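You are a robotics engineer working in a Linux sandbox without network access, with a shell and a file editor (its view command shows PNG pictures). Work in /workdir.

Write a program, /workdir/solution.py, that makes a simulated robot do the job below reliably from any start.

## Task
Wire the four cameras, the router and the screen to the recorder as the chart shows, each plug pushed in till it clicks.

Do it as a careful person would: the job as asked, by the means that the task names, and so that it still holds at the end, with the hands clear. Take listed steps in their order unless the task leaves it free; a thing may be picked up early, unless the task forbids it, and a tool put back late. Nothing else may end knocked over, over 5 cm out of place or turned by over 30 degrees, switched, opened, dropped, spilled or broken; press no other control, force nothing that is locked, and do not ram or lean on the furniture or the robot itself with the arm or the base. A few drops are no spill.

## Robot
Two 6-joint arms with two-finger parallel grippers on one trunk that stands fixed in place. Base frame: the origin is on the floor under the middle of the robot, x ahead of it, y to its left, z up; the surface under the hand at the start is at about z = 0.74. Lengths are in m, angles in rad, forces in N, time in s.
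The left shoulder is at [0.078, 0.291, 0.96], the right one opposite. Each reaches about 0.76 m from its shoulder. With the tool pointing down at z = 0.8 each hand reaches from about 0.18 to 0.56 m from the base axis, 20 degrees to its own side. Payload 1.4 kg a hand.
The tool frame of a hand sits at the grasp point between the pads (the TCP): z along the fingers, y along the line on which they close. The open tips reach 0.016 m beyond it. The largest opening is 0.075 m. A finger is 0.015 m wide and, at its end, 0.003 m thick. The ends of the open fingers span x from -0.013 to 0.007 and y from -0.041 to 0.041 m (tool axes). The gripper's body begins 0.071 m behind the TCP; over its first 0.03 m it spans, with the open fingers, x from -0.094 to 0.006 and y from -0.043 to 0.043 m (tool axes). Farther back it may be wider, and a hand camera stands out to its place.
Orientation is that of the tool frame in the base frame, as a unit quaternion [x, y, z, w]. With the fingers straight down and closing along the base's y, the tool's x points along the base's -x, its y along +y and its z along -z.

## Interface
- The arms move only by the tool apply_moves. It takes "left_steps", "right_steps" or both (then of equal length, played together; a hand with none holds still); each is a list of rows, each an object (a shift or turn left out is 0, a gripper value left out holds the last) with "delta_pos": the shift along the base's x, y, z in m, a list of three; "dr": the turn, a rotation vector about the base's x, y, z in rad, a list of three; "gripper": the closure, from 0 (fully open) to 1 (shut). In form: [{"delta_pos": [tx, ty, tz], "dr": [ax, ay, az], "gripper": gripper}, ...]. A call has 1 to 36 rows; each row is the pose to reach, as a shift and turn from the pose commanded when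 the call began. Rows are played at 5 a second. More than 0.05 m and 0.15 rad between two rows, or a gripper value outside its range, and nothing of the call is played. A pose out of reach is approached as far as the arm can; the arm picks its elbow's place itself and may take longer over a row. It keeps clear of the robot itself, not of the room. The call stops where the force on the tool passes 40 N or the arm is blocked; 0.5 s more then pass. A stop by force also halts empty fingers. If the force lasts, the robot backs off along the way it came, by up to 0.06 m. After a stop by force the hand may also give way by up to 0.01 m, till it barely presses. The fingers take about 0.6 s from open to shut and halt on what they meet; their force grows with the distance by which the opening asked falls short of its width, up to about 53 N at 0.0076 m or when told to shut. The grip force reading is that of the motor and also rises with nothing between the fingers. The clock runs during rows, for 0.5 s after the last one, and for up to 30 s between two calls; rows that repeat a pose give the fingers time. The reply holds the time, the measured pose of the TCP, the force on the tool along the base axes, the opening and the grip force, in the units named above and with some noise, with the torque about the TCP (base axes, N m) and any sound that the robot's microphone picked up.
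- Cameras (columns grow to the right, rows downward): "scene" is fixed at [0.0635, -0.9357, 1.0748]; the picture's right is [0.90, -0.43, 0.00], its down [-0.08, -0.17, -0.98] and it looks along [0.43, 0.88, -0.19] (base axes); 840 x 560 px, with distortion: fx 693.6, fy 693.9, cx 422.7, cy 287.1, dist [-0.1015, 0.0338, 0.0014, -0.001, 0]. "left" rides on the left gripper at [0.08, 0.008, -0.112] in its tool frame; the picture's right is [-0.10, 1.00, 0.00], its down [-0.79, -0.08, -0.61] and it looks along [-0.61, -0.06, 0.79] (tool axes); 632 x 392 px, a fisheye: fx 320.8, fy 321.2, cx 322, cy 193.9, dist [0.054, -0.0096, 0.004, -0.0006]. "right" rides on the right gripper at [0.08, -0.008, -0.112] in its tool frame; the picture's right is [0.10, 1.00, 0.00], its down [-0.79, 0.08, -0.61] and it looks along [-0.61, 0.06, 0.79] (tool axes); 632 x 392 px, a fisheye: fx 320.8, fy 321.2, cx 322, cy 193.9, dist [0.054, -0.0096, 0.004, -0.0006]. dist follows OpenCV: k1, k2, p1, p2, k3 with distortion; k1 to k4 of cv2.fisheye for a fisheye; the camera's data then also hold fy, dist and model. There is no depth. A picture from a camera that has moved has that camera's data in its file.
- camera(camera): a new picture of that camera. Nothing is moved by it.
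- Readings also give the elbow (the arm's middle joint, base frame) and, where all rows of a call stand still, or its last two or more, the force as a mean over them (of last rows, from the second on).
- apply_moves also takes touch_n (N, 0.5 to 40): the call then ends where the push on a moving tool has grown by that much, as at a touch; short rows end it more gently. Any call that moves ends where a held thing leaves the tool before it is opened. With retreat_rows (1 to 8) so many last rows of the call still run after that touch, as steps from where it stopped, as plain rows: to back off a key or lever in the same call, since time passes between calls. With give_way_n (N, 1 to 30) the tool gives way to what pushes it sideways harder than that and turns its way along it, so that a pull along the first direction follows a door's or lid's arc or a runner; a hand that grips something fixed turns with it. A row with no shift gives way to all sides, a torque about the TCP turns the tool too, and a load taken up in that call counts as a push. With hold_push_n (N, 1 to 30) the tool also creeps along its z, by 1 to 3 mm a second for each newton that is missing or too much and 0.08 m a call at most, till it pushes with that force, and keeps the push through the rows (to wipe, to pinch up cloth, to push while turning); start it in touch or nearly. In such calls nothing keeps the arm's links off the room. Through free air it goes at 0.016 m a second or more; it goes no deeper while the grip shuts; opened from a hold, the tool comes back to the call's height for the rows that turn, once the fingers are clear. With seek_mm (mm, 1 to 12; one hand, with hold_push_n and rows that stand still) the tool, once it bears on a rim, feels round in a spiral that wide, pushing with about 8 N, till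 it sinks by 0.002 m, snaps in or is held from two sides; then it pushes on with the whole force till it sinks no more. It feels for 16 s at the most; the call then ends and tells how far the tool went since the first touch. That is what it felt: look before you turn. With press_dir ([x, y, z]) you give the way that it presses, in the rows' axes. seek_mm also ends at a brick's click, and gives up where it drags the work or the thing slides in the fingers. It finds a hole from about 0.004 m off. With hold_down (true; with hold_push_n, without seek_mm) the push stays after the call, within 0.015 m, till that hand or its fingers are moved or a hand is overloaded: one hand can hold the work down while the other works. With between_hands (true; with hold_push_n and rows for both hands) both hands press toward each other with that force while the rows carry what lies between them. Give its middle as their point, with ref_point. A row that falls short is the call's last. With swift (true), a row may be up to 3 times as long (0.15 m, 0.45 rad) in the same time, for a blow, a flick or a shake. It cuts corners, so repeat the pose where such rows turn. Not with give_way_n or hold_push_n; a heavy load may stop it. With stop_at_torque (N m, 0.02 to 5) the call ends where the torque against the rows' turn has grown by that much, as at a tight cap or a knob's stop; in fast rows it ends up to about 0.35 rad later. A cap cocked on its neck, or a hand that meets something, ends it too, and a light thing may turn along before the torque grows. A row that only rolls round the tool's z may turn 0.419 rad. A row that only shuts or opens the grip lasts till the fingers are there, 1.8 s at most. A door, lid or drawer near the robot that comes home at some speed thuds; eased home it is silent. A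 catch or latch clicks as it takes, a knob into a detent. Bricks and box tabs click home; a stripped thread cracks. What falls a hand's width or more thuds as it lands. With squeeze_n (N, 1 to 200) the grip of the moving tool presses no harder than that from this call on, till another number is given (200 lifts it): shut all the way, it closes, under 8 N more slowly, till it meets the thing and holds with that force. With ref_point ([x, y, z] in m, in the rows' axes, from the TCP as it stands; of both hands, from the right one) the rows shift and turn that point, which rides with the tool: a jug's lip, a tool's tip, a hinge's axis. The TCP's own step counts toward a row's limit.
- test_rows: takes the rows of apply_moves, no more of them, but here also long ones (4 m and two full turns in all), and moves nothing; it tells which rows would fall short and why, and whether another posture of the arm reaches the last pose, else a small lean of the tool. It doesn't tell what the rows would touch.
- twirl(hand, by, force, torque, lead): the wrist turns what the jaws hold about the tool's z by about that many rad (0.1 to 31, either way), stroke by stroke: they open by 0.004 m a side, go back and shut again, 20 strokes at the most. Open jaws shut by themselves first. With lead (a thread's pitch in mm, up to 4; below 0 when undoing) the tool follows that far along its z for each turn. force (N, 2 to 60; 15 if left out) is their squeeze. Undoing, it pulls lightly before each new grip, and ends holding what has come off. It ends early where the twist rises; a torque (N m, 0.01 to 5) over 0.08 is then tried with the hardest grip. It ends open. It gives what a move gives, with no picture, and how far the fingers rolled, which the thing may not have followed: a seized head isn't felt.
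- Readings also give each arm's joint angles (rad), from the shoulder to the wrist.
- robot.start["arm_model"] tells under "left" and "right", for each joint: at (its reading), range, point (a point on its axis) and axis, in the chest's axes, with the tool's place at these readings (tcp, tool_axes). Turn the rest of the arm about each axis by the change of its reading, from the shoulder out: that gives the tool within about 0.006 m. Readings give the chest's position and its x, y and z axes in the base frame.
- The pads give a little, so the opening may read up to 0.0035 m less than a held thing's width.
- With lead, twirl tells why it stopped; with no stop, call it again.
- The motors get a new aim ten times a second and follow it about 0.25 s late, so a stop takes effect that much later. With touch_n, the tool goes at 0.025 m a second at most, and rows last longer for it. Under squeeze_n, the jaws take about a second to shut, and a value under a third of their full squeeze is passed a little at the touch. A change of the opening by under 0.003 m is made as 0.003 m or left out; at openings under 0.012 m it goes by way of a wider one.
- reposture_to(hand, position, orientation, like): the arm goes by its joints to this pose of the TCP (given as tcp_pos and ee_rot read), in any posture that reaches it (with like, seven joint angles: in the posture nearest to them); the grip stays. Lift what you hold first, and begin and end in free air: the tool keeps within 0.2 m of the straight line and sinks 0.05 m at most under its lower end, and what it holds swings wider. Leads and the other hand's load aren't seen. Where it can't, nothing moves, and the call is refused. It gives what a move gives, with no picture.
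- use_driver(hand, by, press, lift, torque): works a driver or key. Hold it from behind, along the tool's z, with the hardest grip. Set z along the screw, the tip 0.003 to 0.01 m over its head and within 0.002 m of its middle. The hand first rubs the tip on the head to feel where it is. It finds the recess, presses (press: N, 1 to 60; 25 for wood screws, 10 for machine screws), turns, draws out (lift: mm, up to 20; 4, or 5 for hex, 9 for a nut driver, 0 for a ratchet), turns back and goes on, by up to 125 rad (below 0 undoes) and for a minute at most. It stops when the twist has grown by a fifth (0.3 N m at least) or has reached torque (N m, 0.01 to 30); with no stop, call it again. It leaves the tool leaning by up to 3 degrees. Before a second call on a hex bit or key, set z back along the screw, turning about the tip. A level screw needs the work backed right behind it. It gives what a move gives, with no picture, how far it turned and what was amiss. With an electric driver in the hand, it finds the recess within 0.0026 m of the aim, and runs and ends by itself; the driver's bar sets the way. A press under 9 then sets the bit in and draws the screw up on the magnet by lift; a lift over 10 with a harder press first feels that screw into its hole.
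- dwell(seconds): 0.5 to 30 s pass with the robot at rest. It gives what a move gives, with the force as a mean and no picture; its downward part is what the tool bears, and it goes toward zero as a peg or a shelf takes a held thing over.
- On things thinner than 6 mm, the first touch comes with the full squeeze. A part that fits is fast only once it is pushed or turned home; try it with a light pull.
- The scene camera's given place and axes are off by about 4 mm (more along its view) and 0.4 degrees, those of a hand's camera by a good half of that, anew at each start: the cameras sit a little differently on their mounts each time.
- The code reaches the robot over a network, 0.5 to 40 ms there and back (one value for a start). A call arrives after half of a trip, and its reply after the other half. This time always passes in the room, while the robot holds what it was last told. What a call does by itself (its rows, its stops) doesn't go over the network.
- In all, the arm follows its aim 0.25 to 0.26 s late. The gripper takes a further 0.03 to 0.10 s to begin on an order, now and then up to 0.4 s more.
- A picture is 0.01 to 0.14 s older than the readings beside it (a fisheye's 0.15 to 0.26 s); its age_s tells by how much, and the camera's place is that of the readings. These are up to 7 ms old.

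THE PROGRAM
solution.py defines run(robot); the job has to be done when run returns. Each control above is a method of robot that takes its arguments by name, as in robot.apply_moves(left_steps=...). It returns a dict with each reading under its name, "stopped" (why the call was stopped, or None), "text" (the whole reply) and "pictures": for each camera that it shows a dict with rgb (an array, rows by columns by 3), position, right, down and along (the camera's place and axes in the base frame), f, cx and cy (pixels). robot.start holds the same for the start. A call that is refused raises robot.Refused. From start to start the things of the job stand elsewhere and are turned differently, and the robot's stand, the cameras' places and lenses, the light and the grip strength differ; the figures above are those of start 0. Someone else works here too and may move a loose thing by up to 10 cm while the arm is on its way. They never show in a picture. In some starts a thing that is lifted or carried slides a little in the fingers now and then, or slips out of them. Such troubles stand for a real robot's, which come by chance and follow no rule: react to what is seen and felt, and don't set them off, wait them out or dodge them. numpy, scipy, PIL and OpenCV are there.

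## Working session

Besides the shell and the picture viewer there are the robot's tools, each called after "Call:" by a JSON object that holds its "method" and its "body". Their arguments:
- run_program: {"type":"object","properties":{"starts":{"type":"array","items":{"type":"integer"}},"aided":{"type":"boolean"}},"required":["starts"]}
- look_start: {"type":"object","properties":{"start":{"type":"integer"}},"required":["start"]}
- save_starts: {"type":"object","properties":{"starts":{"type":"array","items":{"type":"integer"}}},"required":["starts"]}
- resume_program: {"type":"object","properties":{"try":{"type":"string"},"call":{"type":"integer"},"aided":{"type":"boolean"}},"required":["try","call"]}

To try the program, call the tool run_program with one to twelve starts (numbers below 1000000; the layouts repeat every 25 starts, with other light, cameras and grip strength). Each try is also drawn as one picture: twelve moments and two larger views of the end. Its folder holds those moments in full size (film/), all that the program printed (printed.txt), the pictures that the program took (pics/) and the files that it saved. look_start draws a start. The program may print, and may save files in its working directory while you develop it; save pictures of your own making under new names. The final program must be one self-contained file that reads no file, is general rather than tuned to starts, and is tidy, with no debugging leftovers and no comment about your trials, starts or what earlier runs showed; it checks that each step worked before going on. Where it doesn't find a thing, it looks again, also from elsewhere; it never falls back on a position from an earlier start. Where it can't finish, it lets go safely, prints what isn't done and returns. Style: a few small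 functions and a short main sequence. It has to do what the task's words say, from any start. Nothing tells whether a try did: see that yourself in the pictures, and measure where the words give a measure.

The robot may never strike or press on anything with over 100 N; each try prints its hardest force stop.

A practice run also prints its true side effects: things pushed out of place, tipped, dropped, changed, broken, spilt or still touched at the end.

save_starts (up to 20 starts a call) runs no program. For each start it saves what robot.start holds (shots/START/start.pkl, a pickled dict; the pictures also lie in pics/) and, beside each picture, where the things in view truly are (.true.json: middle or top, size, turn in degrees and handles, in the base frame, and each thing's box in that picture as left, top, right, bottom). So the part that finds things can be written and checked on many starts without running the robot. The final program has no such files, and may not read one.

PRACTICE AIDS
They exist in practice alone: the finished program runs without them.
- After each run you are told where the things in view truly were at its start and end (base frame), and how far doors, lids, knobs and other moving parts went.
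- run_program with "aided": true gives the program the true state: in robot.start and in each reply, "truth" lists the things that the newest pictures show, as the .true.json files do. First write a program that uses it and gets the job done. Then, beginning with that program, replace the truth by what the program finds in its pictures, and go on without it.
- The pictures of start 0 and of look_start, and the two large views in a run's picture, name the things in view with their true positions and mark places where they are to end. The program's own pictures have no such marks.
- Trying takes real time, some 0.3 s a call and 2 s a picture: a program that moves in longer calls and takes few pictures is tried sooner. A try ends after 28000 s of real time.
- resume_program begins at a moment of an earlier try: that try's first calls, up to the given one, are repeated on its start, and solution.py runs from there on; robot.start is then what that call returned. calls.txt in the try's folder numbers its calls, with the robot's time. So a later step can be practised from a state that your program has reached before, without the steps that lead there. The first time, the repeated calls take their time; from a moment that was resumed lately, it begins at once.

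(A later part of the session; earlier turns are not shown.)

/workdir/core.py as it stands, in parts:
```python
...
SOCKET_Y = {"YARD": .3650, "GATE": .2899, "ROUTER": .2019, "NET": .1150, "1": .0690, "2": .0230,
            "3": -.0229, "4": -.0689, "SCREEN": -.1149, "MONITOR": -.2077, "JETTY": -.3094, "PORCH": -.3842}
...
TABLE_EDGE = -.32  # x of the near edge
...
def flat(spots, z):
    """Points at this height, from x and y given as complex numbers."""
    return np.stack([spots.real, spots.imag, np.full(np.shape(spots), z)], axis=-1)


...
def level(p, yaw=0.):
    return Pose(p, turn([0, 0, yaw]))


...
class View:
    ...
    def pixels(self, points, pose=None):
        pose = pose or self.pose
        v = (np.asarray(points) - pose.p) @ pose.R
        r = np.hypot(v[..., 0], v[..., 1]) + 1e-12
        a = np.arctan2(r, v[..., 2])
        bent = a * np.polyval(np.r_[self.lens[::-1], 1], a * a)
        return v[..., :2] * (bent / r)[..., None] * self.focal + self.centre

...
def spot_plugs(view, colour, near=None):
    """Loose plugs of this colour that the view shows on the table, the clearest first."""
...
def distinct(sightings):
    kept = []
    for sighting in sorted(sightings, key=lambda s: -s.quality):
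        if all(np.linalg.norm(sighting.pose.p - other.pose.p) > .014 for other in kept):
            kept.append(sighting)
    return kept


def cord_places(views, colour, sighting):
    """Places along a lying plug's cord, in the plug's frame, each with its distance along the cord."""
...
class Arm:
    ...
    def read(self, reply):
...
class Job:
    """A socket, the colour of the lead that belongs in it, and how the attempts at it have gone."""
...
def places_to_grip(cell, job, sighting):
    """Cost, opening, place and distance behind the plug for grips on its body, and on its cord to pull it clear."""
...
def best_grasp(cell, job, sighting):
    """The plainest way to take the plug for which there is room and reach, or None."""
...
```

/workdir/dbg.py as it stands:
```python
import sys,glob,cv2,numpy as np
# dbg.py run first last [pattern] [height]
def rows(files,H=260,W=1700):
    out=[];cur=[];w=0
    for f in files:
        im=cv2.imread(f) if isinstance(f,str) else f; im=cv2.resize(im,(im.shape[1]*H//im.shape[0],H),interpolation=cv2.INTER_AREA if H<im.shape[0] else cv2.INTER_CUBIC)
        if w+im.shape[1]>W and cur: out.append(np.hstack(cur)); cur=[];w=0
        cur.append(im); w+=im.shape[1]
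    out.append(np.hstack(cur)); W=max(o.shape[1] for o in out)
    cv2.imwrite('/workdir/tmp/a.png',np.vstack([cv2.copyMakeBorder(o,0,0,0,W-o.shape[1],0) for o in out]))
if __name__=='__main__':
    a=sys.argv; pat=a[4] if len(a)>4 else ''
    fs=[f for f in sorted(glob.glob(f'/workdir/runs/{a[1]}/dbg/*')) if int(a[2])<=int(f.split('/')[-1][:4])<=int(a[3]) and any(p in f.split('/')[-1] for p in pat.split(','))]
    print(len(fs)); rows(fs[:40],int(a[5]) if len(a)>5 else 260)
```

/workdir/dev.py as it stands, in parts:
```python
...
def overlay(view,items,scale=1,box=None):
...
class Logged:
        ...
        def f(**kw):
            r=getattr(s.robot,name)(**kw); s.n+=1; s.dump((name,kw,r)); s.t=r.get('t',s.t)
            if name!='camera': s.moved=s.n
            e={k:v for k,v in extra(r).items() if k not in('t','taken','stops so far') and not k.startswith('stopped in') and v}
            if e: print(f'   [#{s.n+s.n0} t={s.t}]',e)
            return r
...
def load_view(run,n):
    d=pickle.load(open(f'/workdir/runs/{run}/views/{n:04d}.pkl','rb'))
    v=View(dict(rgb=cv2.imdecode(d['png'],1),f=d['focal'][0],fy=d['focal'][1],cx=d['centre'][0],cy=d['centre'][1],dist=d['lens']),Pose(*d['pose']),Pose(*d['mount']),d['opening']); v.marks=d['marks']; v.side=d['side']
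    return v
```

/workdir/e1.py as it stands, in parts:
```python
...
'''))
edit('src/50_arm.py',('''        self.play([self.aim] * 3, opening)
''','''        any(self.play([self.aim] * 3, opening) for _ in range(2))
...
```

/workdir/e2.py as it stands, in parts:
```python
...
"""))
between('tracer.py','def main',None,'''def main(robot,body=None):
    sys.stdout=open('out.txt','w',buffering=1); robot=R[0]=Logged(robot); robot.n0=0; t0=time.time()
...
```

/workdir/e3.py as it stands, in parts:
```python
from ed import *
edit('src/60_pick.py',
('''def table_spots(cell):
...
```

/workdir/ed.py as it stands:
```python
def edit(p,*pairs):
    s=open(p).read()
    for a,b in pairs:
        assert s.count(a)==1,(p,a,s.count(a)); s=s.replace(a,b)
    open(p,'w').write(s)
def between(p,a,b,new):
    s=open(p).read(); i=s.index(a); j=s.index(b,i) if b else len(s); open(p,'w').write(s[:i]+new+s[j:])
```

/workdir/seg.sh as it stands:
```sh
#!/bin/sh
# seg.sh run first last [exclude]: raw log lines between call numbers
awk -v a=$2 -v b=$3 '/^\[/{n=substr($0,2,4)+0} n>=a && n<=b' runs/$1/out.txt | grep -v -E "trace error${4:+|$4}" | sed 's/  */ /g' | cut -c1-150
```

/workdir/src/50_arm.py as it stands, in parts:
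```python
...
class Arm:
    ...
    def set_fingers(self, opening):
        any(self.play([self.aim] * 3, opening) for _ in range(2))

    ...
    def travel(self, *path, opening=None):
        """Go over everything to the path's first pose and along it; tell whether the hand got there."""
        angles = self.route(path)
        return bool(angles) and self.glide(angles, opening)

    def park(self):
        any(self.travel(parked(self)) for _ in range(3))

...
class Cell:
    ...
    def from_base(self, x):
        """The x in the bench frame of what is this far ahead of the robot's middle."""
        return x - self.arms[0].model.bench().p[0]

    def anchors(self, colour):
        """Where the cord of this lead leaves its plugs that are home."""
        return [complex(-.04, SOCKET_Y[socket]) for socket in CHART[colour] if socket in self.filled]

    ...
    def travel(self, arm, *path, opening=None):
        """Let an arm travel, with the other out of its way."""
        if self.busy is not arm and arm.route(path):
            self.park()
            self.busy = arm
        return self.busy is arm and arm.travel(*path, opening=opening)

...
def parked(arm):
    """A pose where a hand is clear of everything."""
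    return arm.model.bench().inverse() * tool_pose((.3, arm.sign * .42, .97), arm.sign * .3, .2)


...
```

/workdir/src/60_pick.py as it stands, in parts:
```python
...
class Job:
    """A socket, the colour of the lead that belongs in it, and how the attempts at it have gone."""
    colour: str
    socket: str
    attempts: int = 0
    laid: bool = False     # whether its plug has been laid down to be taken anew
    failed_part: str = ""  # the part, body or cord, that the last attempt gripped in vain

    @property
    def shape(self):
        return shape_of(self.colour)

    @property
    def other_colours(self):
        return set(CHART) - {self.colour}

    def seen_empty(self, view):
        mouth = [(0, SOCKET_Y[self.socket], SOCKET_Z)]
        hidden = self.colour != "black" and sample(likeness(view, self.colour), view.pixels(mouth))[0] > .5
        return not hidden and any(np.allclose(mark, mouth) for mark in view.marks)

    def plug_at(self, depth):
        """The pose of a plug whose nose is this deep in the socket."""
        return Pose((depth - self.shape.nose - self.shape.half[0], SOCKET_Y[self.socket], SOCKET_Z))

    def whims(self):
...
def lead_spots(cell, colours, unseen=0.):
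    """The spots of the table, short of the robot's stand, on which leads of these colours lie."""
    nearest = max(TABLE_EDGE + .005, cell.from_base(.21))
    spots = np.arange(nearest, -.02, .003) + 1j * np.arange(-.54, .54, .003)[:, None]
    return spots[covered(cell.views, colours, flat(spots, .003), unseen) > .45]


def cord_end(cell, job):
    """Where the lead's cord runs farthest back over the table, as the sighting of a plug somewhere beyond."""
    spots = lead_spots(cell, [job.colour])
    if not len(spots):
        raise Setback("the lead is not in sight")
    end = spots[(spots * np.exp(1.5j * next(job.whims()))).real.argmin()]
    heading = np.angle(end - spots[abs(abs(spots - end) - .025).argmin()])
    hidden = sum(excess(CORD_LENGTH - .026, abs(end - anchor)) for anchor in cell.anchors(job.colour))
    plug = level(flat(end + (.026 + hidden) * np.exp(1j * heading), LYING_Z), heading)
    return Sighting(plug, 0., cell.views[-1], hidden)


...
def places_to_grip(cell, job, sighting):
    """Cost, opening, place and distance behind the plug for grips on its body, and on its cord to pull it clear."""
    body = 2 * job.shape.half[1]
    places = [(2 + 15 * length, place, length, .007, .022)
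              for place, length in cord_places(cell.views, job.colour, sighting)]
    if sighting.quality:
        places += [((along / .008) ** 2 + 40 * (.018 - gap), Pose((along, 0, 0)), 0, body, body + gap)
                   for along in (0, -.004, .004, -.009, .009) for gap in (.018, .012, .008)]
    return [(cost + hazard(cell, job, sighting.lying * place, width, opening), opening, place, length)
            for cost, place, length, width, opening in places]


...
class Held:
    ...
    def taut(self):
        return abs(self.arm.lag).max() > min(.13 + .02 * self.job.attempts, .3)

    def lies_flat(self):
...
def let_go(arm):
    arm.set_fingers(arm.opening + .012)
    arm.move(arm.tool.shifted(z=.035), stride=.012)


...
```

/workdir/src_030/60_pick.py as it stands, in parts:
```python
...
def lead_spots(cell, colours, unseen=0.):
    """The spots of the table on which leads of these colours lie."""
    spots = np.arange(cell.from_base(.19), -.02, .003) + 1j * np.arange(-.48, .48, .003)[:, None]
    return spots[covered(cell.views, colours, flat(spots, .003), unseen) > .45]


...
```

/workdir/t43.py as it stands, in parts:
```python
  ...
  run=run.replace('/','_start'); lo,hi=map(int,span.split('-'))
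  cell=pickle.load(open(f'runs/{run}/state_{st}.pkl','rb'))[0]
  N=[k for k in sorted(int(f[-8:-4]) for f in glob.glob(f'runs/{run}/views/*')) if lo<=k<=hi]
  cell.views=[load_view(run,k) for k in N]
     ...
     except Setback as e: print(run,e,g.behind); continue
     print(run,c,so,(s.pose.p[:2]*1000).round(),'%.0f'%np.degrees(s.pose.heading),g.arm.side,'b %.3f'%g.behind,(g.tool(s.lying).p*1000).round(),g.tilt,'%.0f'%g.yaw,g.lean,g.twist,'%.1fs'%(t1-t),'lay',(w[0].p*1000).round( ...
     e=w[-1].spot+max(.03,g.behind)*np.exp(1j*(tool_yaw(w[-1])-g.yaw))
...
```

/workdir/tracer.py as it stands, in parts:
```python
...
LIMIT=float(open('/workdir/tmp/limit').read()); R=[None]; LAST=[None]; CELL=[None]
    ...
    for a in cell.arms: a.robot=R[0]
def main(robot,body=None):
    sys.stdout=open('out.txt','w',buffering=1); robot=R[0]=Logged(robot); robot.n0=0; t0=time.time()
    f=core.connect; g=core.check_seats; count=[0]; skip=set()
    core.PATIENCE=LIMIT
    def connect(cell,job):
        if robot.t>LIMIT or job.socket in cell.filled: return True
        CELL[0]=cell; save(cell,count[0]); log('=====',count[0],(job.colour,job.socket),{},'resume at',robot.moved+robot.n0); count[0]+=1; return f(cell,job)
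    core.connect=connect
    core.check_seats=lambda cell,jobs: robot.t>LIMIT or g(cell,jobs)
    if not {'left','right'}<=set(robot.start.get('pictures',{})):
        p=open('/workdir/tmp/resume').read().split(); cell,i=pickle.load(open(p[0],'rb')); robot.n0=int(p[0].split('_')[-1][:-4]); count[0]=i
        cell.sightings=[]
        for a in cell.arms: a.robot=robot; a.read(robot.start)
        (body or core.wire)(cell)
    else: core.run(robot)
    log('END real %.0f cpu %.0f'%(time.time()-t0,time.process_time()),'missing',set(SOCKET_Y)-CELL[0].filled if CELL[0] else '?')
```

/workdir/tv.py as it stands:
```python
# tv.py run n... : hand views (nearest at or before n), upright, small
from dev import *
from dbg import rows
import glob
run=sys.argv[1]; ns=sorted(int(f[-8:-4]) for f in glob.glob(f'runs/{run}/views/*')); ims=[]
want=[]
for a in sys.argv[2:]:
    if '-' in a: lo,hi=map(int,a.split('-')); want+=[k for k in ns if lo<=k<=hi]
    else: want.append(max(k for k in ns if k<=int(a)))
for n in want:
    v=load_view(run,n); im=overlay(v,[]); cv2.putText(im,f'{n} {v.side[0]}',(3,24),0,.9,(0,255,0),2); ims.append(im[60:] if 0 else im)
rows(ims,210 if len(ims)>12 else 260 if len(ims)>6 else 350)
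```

View /workdir/tmp/a.png

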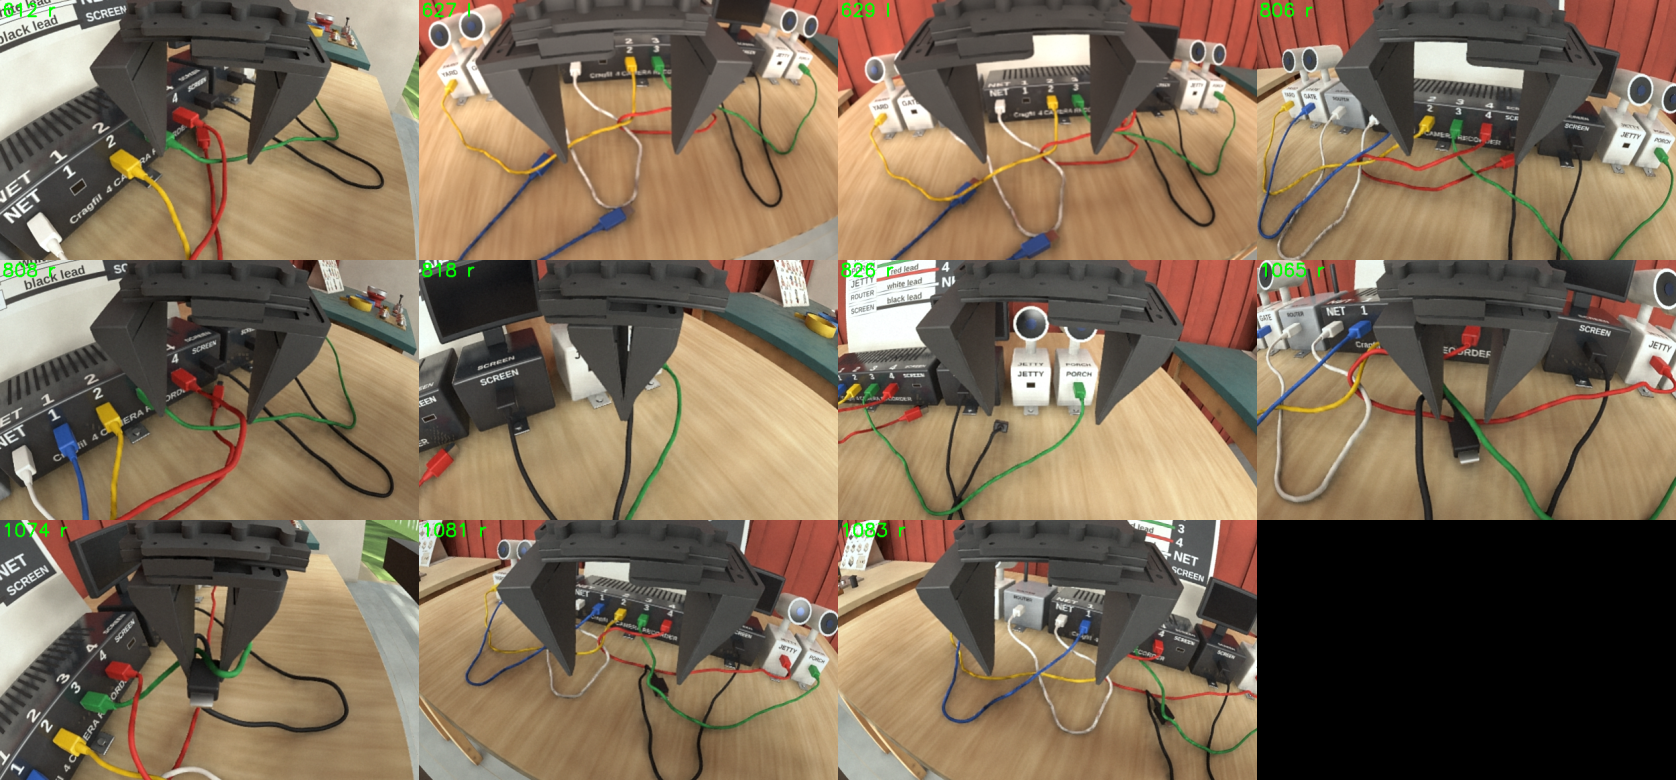

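```bash
cd /workdir && grep -h "\] shut" runs/0{16,18,27,28,30}*/out.txt | sed 's/.*shut //' | awk '$1<.0095{printf "%.1f\n",$1*1000}' | sort -n | uniq -c | tr '\n' ';'; python3 tv.py 030_start108 451-470 494 543 639
```

```text
     27 0.0;      1 0.2;      1 1.0;      2 1.1;      2 1.2;      1 1.3;      1 1.6;      1 1.8;      2 1.9;      4 2.0;      5 2.1;     10 2.2;     20 2.3;      5 2.4;     17 2.5;     23 2.6;     20 2.7;      6 2.8;     17 2.9;      8 3.0;     12 3.1;      9 3.2;      6 3.4;      4 3.5;      2 3.8;      3 3.9;      1 4.0;      1 4.2;      2 4.4;      3 4.5;      3 4.6;      1 4.7;      1 4.9;      3 5.0;      2 5.1;      2 5.3;      1 5.5;      1 5.8;      1 6.0;      1 6.5;      1 6.8;      1 8.0;      1 8.7;
```

View /workdir/tmp/a.png

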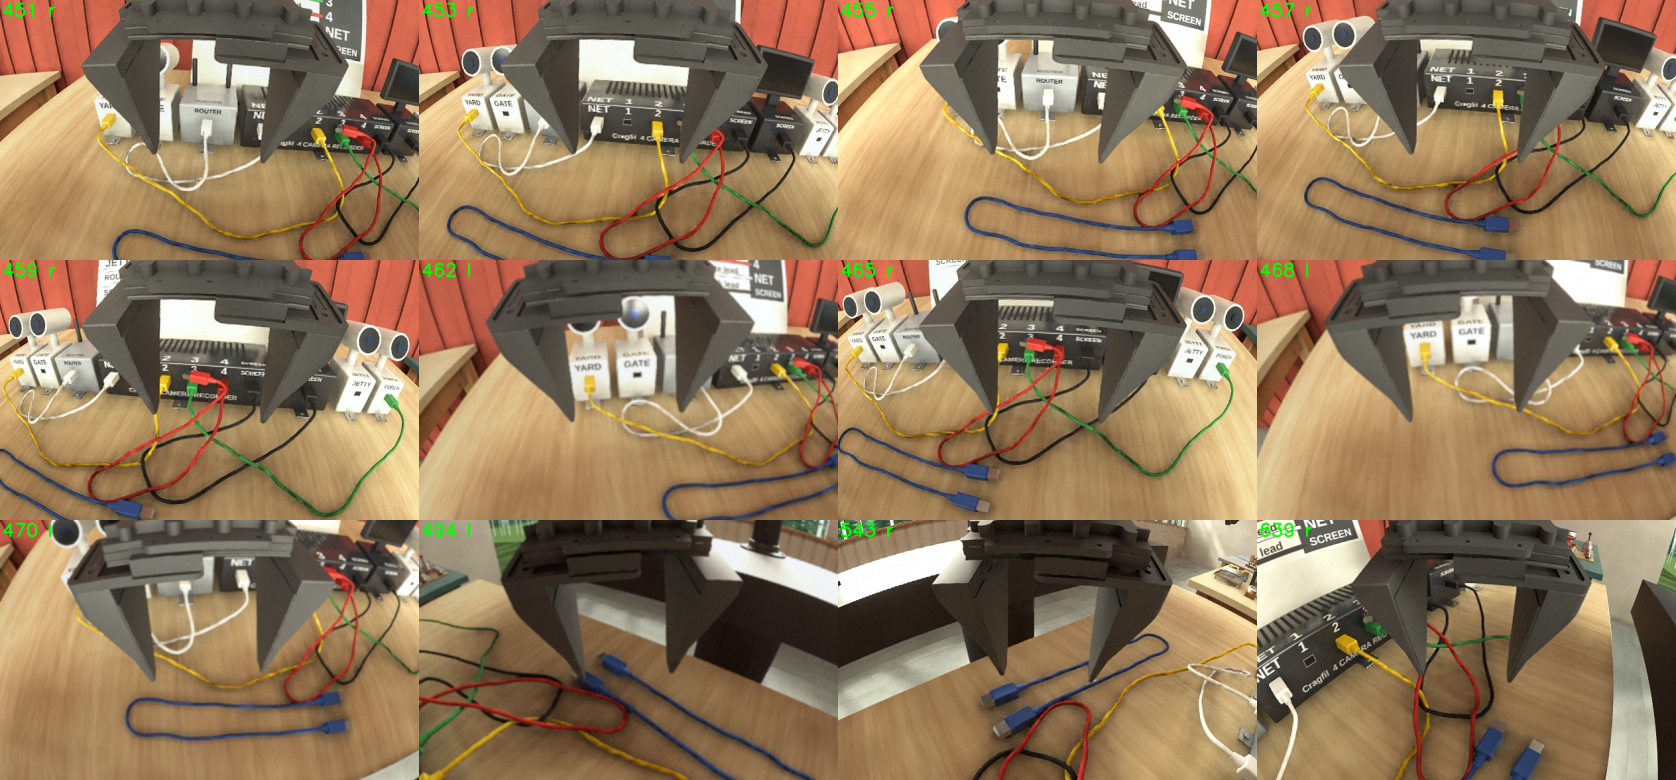

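```bash
cd /workdir && cat > t45.py <<'EOF'
from dev import *
from dbg import rows
import glob
run,st,span,c,so=sys.argv[1].split(':'); run=run.replace('/','_start'); lo,hi=map(int,span.split('-'))
cell=pickle.load(open(f'runs/{run}/state_{st}.pkl','rb'))[0]
N=[k for k in sorted(int(f[-8:-4]) for f in glob.glob(f'runs/{run}/views/*')) if lo<=k<=hi]
V=[load_view(run,k) for k in N]; ims=[]
s=distinct([s for v in V for s in spot_plugs(v,c)])[0]; job=Job(c,so,attempts=int(sys.argv[2]))
for k in (len(V)-1,len(V)):
    cell.views=V[:k]; P=places_to_grip(cell,job,s); v=V[k-1]
    print([f'{p[3]*1000:.0f}/{p[1]*1000:.0f}:{p[0]:.1f}' for p in P if p[3]]); g=best_grasp(cell,job,s); print(g and (g.behind,g.opening))
    im=cv2.resize(overlay(v,[]),None,fx=1.3,fy=1.3)
    for p in P: cv2.circle(im,tuple((v.pixels((s.lying*p[2]).p)*1.3).astype(int).tolist()),2,(255,255,0),-1)
    ims.append(im)
rows(ims,500)
EOF
python3 t45.py 030/118:803:805-808:red:JETTY 7
```

```text
['38/22:2.6', '50/22:6.3', '62/22:13.4', '74/22:12.1', '86/22:7.0', '98/22:3.5', '110/22:3.7', '122/22:3.8', '134/22:4.0', '146/22:4.2', '158/22:4.4', '170/22:4.6', '182/22:4.7', '194/22:4.9', '206/22:5.1', '218/22:5.3', '230/22:16.5']
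(np.float64(0.11000000000000001), 0.022)
['38/22:2.6', '50/22:11.5', '62/22:13.7', '74/22:12.2', '86/22:7.7', '98/22:5.3', '110/22:6.0']
(np.float64(0.038), 0.022)
```

View /workdir/tmp/a.png

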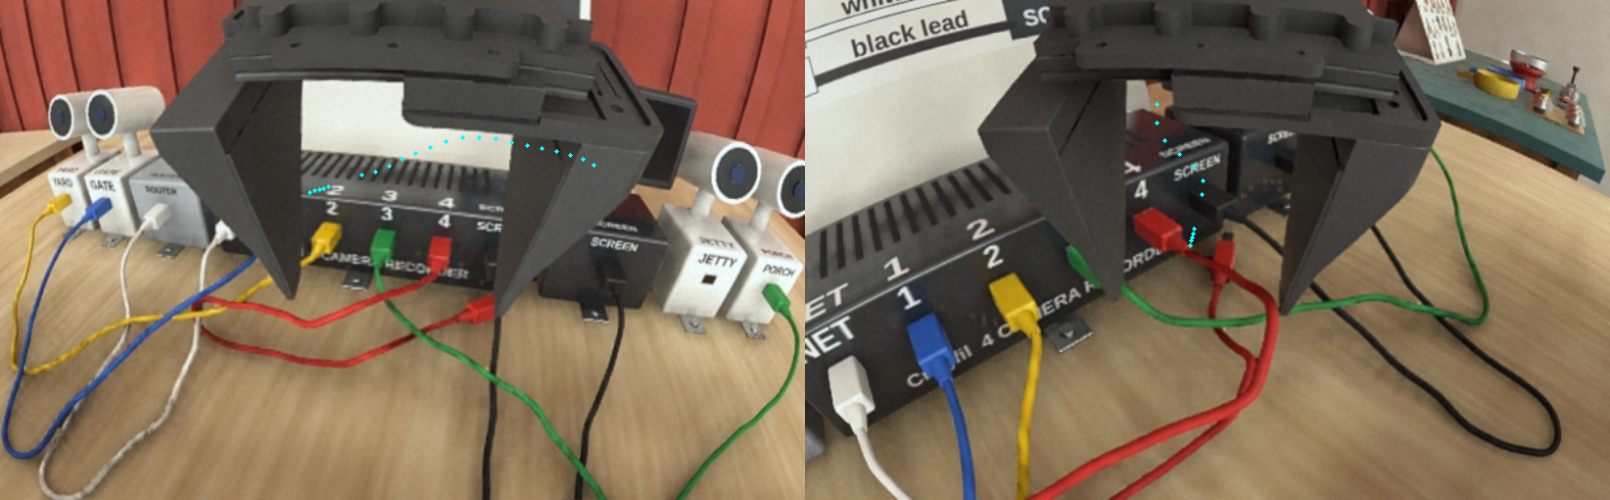

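```bash
cd /workdir && python3 - <<'EOF'
from ed import *
edit('src/60_pick.py',
 ('''    laid: bool = False ''','''    tugs: int = 0          # how often its cord has drawn taut
    laid: bool = False '''),
 ('''    nearest = max(TABLE_EDGE + .005, cell.from_base(.21))
    spots = np.arange(nearest, -.02, .003)''','''    spots = np.arange(cell.near_limit, -.02, .003)'''),
 ('The spots of the table, short of the robot\'s stand, on','The spots of the table on'),
 ('''    plug = level(flat(end + (.026 + hidden)''','''    if end.real > cell.near_limit + .04:
        hidden = min(hidden, .19)
    plug = level(flat(end + (.026 + hidden)'''),
 ('''    places = [(2 + 15 * length, place, length, .007, .022)
              for place, length in cord_places(cell.views, job.colour, sighting)]
''','''    places = [(2 + 15 * length + 25 * (.042 - opening) + 100 * cell.overhang((sighting.lying * place).spot),
               place, length, .007, opening)
              for place, length in cord_places(cell.views, job.colour, sighting) for opening in (.042, .022)]
'''),
 ('''        return abs(self.arm.lag).max() > min(.13 + .02 * self.job.attempts, .3)
''','''        """Whether the cord holds the hand back; each time that it does, it may be pulled a little harder."""
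        taut = abs(self.arm.lag * (2.2, 2.2, 2.2, 1, 1, 1)).max() > min(.14 + .04 * self.job.tugs, .3)
        self.job.tugs += taut
        return taut
'''),
 ('arm.set_fingers(arm.opening + .012)','arm.set_fingers(arm.opening + .012 if arm.opening > .009 else .034)'))
edit('src/50_arm.py',
 ('any(self.travel(parked(self)) for _ in range(3))','any(self.travel(parked(self), opening=.05) for _ in range(3))'),
 ('''    def anchors(self, colour):''','''    @property
    def near_limit(self):
        """The x where the table ends, or where the robot's stand keeps the hands off it."""
        return max(TABLE_EDGE + .005, self.from_base(.21))

    def overhang(self, spot):
        """How far this spot lies in under the cords that hang out of sockets."""
        return max([0] + [.11 - abs(spot - 1j * SOCKET_Y[socket]) for socket in self.filled])

    def anchors(self, colour):'''))
EOF
sh build.sh; python3 smoke.py; sed -i 's/     g=best_grasp(cell,job,s)$/     g=best_grasp(cell,job,s)\n     if not g: s=cord_end(cell,job); g=best_grasp(cell,job,s)/; s/g.lean,g.twist,/g.lean,g.twist,g.opening,/' t43.py; python3 t43.py 030/115:332:333-365:green:3 030/124:639:641-652:blue:1 030/118:554:556-561:red:JETTY 030/118:803:805-808:red:JETTY 030/108:448:450-491:red:JETTY; grep -n "taut\|holds the plug" runs/030*/out.txt | grep setback
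```

```text
030_start115 green 3 [-515. -364.] -173 right b 0.213 [-300. -336.   16.] -0.3 3 0 0 0.042 1.2s lay [-206. -202.  191.] [-221. -240.   20.] 69 0.5s
030_start115 green 3 [-515. -364.] -173 right b 0.273 [-244. -343.   16.] 0 3 0 0 0.042 1.5s lay [-125. -265.  239.] [-116. -304.   20.] 103 0.5s
030_start115 green 3 [-516. -336.] 180 right b 0.261 [-255. -340.   16.] 0 3 0 0 0.042 1.0s lay [-128. -228.  229.] [-119. -266.   20.] 103 0.5s
030_start124 blue 1 [-500.  416.] 159 left b 0.355 [-166.  298.   16.] 0 3 0 0 0.042 8.3s lay [-79. 384.  46.] [-59. 419.  20.] -120 0.5s
030_start124 blue 1 [-500.  416.] 159 right b 0.331 [-186.  295.   22.] 0.45 0 -0.25 0 0.042 8.3s lay [-111.   62.   44.] [-102.   23.   19.] 103 0.6s
030_start124 blue 1 [-500.  416.] 159 right b 0.319 [-197.  299.   17.] 0.58 0 0 -0.5 0.047 8.3s lay [-125.   72.   44.] [-116.   33.   19.] 103 0.6s
030_start118 red JETTY [-27. -86.] -50 left b 0.206 [-96. 107.  17.] 0.25 0 0 0 0.042 0.5s lay [-221.  -80.  185.] [-254.  -57.   20.] -34 0.4s
030_start118 red JETTY [-27. -86.] -50 left b 0.182 [-90.  84.  17.] 0.25 0 0 0 0.022 0.5s lay [-164.   82.  166.] [-167.  122.   20.] -86 0.4s
030_start118 red JETTY [-27. -86.] -50 left b 0.206 [-96. 107.  17.] 0.25 0 0 0 0.022 0.5s lay [-221.  -80.  185.] [-254.  -57.   20.] -34 0.4s
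030_start118 red JETTY [ -29. -110.] -55 right b 0.098 [-108.  -58.   17.] 0.25 0 0 0 0.042 0.4s lay [-132. -266.   99.] [-165. -243.   20.] -34 0.4s
030_start118 red JETTY [ -29. -110.] -55 right b 0.098 [-108.  -58.   17.] 0.25 0 0 0 0.042 0.4s lay [-132. -266.   99.] [-165. -243.   20.] -34 0.4s
030_start118 red JETTY [ -29. -110.] -55 right b 0.098 [-108.  -58.   17.] 0.25 0 0 0 0.042 0.4s lay [-132. -266.   99.] [-165. -243.   20.] -34 0.4s
030_start108 red JETTY [-321. -110.] -126 left b 0.240 [-179.   86.   17.] 0.25 0 0 0 0.022 0.2s lay [-180.   35.  212.] [-171.   74.   20.] -103 0.6s
030_start108 red JETTY [-372.   49.] 166 right b 0.252 [-131.  -13.   17.] 0.25 3 0 0 0.042 0.5s lay [-158.  -80.  222.] [-172.  -43.   20.] -69 0.5s
030_start108 red JETTY [-393.  139.] 166 right b 0.276 [-127.   63.   22.] 0.25 0 0.25 0 0.042 0.5s lay [-135.  -76.  241.] [-138. -116.   20.] 86 0.6s
runs/030_start102/out.txt:329:[ 566  842.6] setback a cord holds the plug back
runs/030_start111/out.txt:273:[ 408  624.2] setback a cord holds the plug back
runs/030_start111/out.txt:368:[ 524  820.9] setback a cord holds the plug back
runs/030_start118/out.txt:406:[ 662 1090.3] setback a cord holds the plug backsmoke ok
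```

```bash
cd /workdir && python3 - <<'EOF'
from ed import *
edit('tracer.py',("p=open('/workdir/tmp/resume').read().split(); ","p=sorted(open('/workdir/tmp/resume').read().split(),key=lambda f:abs(max(a.clock for a in pickle.load(open(f,'rb'))[0].arms)-robot.start['t'])); LIMIT=core.PATIENCE=robot.start['t']+float(open('/workdir/tmp/span').read()); "),
 ("def main(robot,body=None):\n","def main(robot,body=None):\n    global LIMIT\n"))
EOF
echo 330 > tmp/span; echo /workdir/runs/030_start115/state_332.pkl /workdir/runs/030_start124/state_639.pkl /workdir/runs/030_start118/state_554.pkl /workdir/runs/030_start108/state_448.pkl > tmp/resume; ls $(cat tmp/resume); python3 smoke.py
```

```text
/workdir/runs/030_start108/state_448.pkl
/workdir/runs/030_start115/state_332.pkl
/workdir/runs/030_start118/state_554.pkl
/workdir/runs/030_start124/state_639.pkl
smoke ok
```

Call:
{"method": "resume_program", "body": {"try": "030_start115", "call": 332}}

```text
start 115: the program ran to its end; ended at 842 s after 219 calls; force stops 0; side effects: dc green lead is still touched; picture: runs/031_start115/film.png
truly, at the start (base frame, m): blue lead middle [0.345, 0.082, 0.743]; blue plug middle [0.278, -0.048, 0.746], turned 152.0 degrees; blue plug middle [0.313, -0.067, 0.746], turned 152.0 degrees; yellow lead middle [0.404, -0.294, 0.744]; yellow plug middle [0.384, -0.145, 0.746], turned 0.0 degrees; yellow plug middle [0.424, -0.144, 0.746], turned 0.0 degrees; green lead middle [0.359, -0.37, 0.744]; green plug middle [0.29, -0.232, 0.746], turned 22.0 degrees; green plug middle [0.324, -0.228, 0.746], turned 19.0 degrees; red lead middle [0.427, 0.201, 0.743]; red plug middle [0.387, 0.056, 0.746], turned 171.0 degrees; red plug middle [0.425, 0.05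, 0.747], turned 173.0 degrees; white lead middle [0.459, 0.095, 0.744]; white plug middle [0.441, -0.053, 0.746], turned 178.0 degrees; white plug middle [0.481, -0.055, 0.746], turned 178.0 degrees; black lead middle [0.495, -0.323, 0.743]
truly, at the end (base frame, m): blue lead middle [0.326, 0.202, 0.743]; blue plug middle [0.261, 0.05, 0.746], turned 157.0 degrees; blue plug middle [0.378, 0.065, 0.746], turned 167.0 degrees; yellow lead middle [0.42, 0.102, 0.763]; yellow plug middle [0.536, 0.274, 0.785], turned -89.0 degrees; yellow plug middle [0.536, -0.067, 0.785], turned -91.0 degrees; green lead middle [0.335, -0.345, 0.769]; green plug middle [0.2, -0.256, 0.629], turned -69.0 degrees; green plug middle [0.535, -0.474, 0.785], turned 88.0 degrees; red lead middle [0.419, 0.205, 0.744]; red plug middle [0.396, 0.058, 0.746], turned -180.0 degrees; red plug middle [0.414, 0.055, 0.748], turned 171.0 degrees; white lead middle [0.438, 0.121, 0.759]; white plug middle [0.536, 0.025, 0.785], turned -91.0 degrees; white plug middle [0.536, 0.111, 0.785], turned -88.0 degrees; black lead middle [0.392, -0.243, 0.76]
```

Call:
{"method": "resume_program", "body": {"try": "030_start124", "call": 639}}

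```text
start 124: the program ran to its end; ended at 1347 s after 159 calls; force stops 0; side effects: none; picture: runs/032_start124/film.png
truly, at the start (base frame, m): blue lead middle [0.248, 0.137, 0.743]; blue plug middle [0.176, 0.005, 0.746], turned 159.0 degrees; blue plug middle [0.213, -0.009, 0.746], turned 159.0 degrees; yellow lead middle [0.304, -0.293, 0.743]; yellow plug middle [0.284, -0.144, 0.746], turned 0.0 degrees; yellow plug middle [0.324, -0.144, 0.746], turned 0.0 degrees; green lead middle [0.221, -0.36, 0.743]; green plug middle [0.213, -0.209, 0.746], turned -5.0 degrees; green plug middle [0.253, -0.212, 0.746], turned -5.0 degrees; red lead middle [0.334, 0.198, 0.744]; red plug middle [0.286, 0.056, 0.746], turned 171.0 degrees; red plug middle [0.323, 0.046, 0.746], turned 171.0 degrees; white lead middle [0.363, 0.189, 0.745]; white plug middle [0.383, 0.047, 0.746], turned -161.0 degrees; white plug middle [0.414, 0.043, 0.746], turned -166.0 degrees; black lead middle [0.373, -0.311, 0.743]
truly, at the end (base frame, m): blue lead middle [0.259, 0.064, 0.75]; blue plug middle [0.169, -0.158, 0.746], turned 164.0 degrees; yellow lead middle [0.331, 0.079, 0.761]; yellow plug middle [0.436, -0.068, 0.785], turned -89.0 degrees; green lead middle [0.326, -0.294, 0.763]; green plug middle [0.436, -0.113, 0.785], turned -89.0 degrees; green plug middle [0.436, -0.475, 0.785], turned -91.0 degrees; red lead middle [0.369, -0.205, 0.777]; red plug middle [0.436, -0.16, 0.785], turned -88.0 degrees; red plug middle [0.436, -0.399, 0.785], turned -92.0 degrees; white lead middle [0.365, -0.022, 0.771]; white plug middle [0.436, 0.025, 0.785], turned -89.0 degrees; white plug middle [0.436, 0.111, 0.785], turned -88.0 degrees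; black lead middle [0.298, -0.265, 0.756]; black plug middle [0.434, -0.298, 0.785], turned -90.0 degrees; black plug middle [0.433, -0.206, 0.784], turned -88.0 degrees
```

```bash
cd /workdir; ls -ld --time-style=full-iso runs/03[1-9]*; for d in runs/03[1-9]*; do ls -l --time-style=full-iso $d/state* | head -1; done
```

```text
drwxr-xr-x 6 agent agent 4096 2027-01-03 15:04:40.318588826 +0000 runs/031_start115
drwxr-xr-x 6 agent agent 4096 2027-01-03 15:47:39.346473005 +0000 runs/032_start124
-rw-r--r-- 1 agent agent 18156 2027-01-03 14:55:16.023251227 +0000 runs/031_start115/state_332.pkl
-rw-r--r-- 1 agent agent 18194 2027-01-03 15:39:10.357221272 +0000 runs/032_start124/state_639.pkl
```

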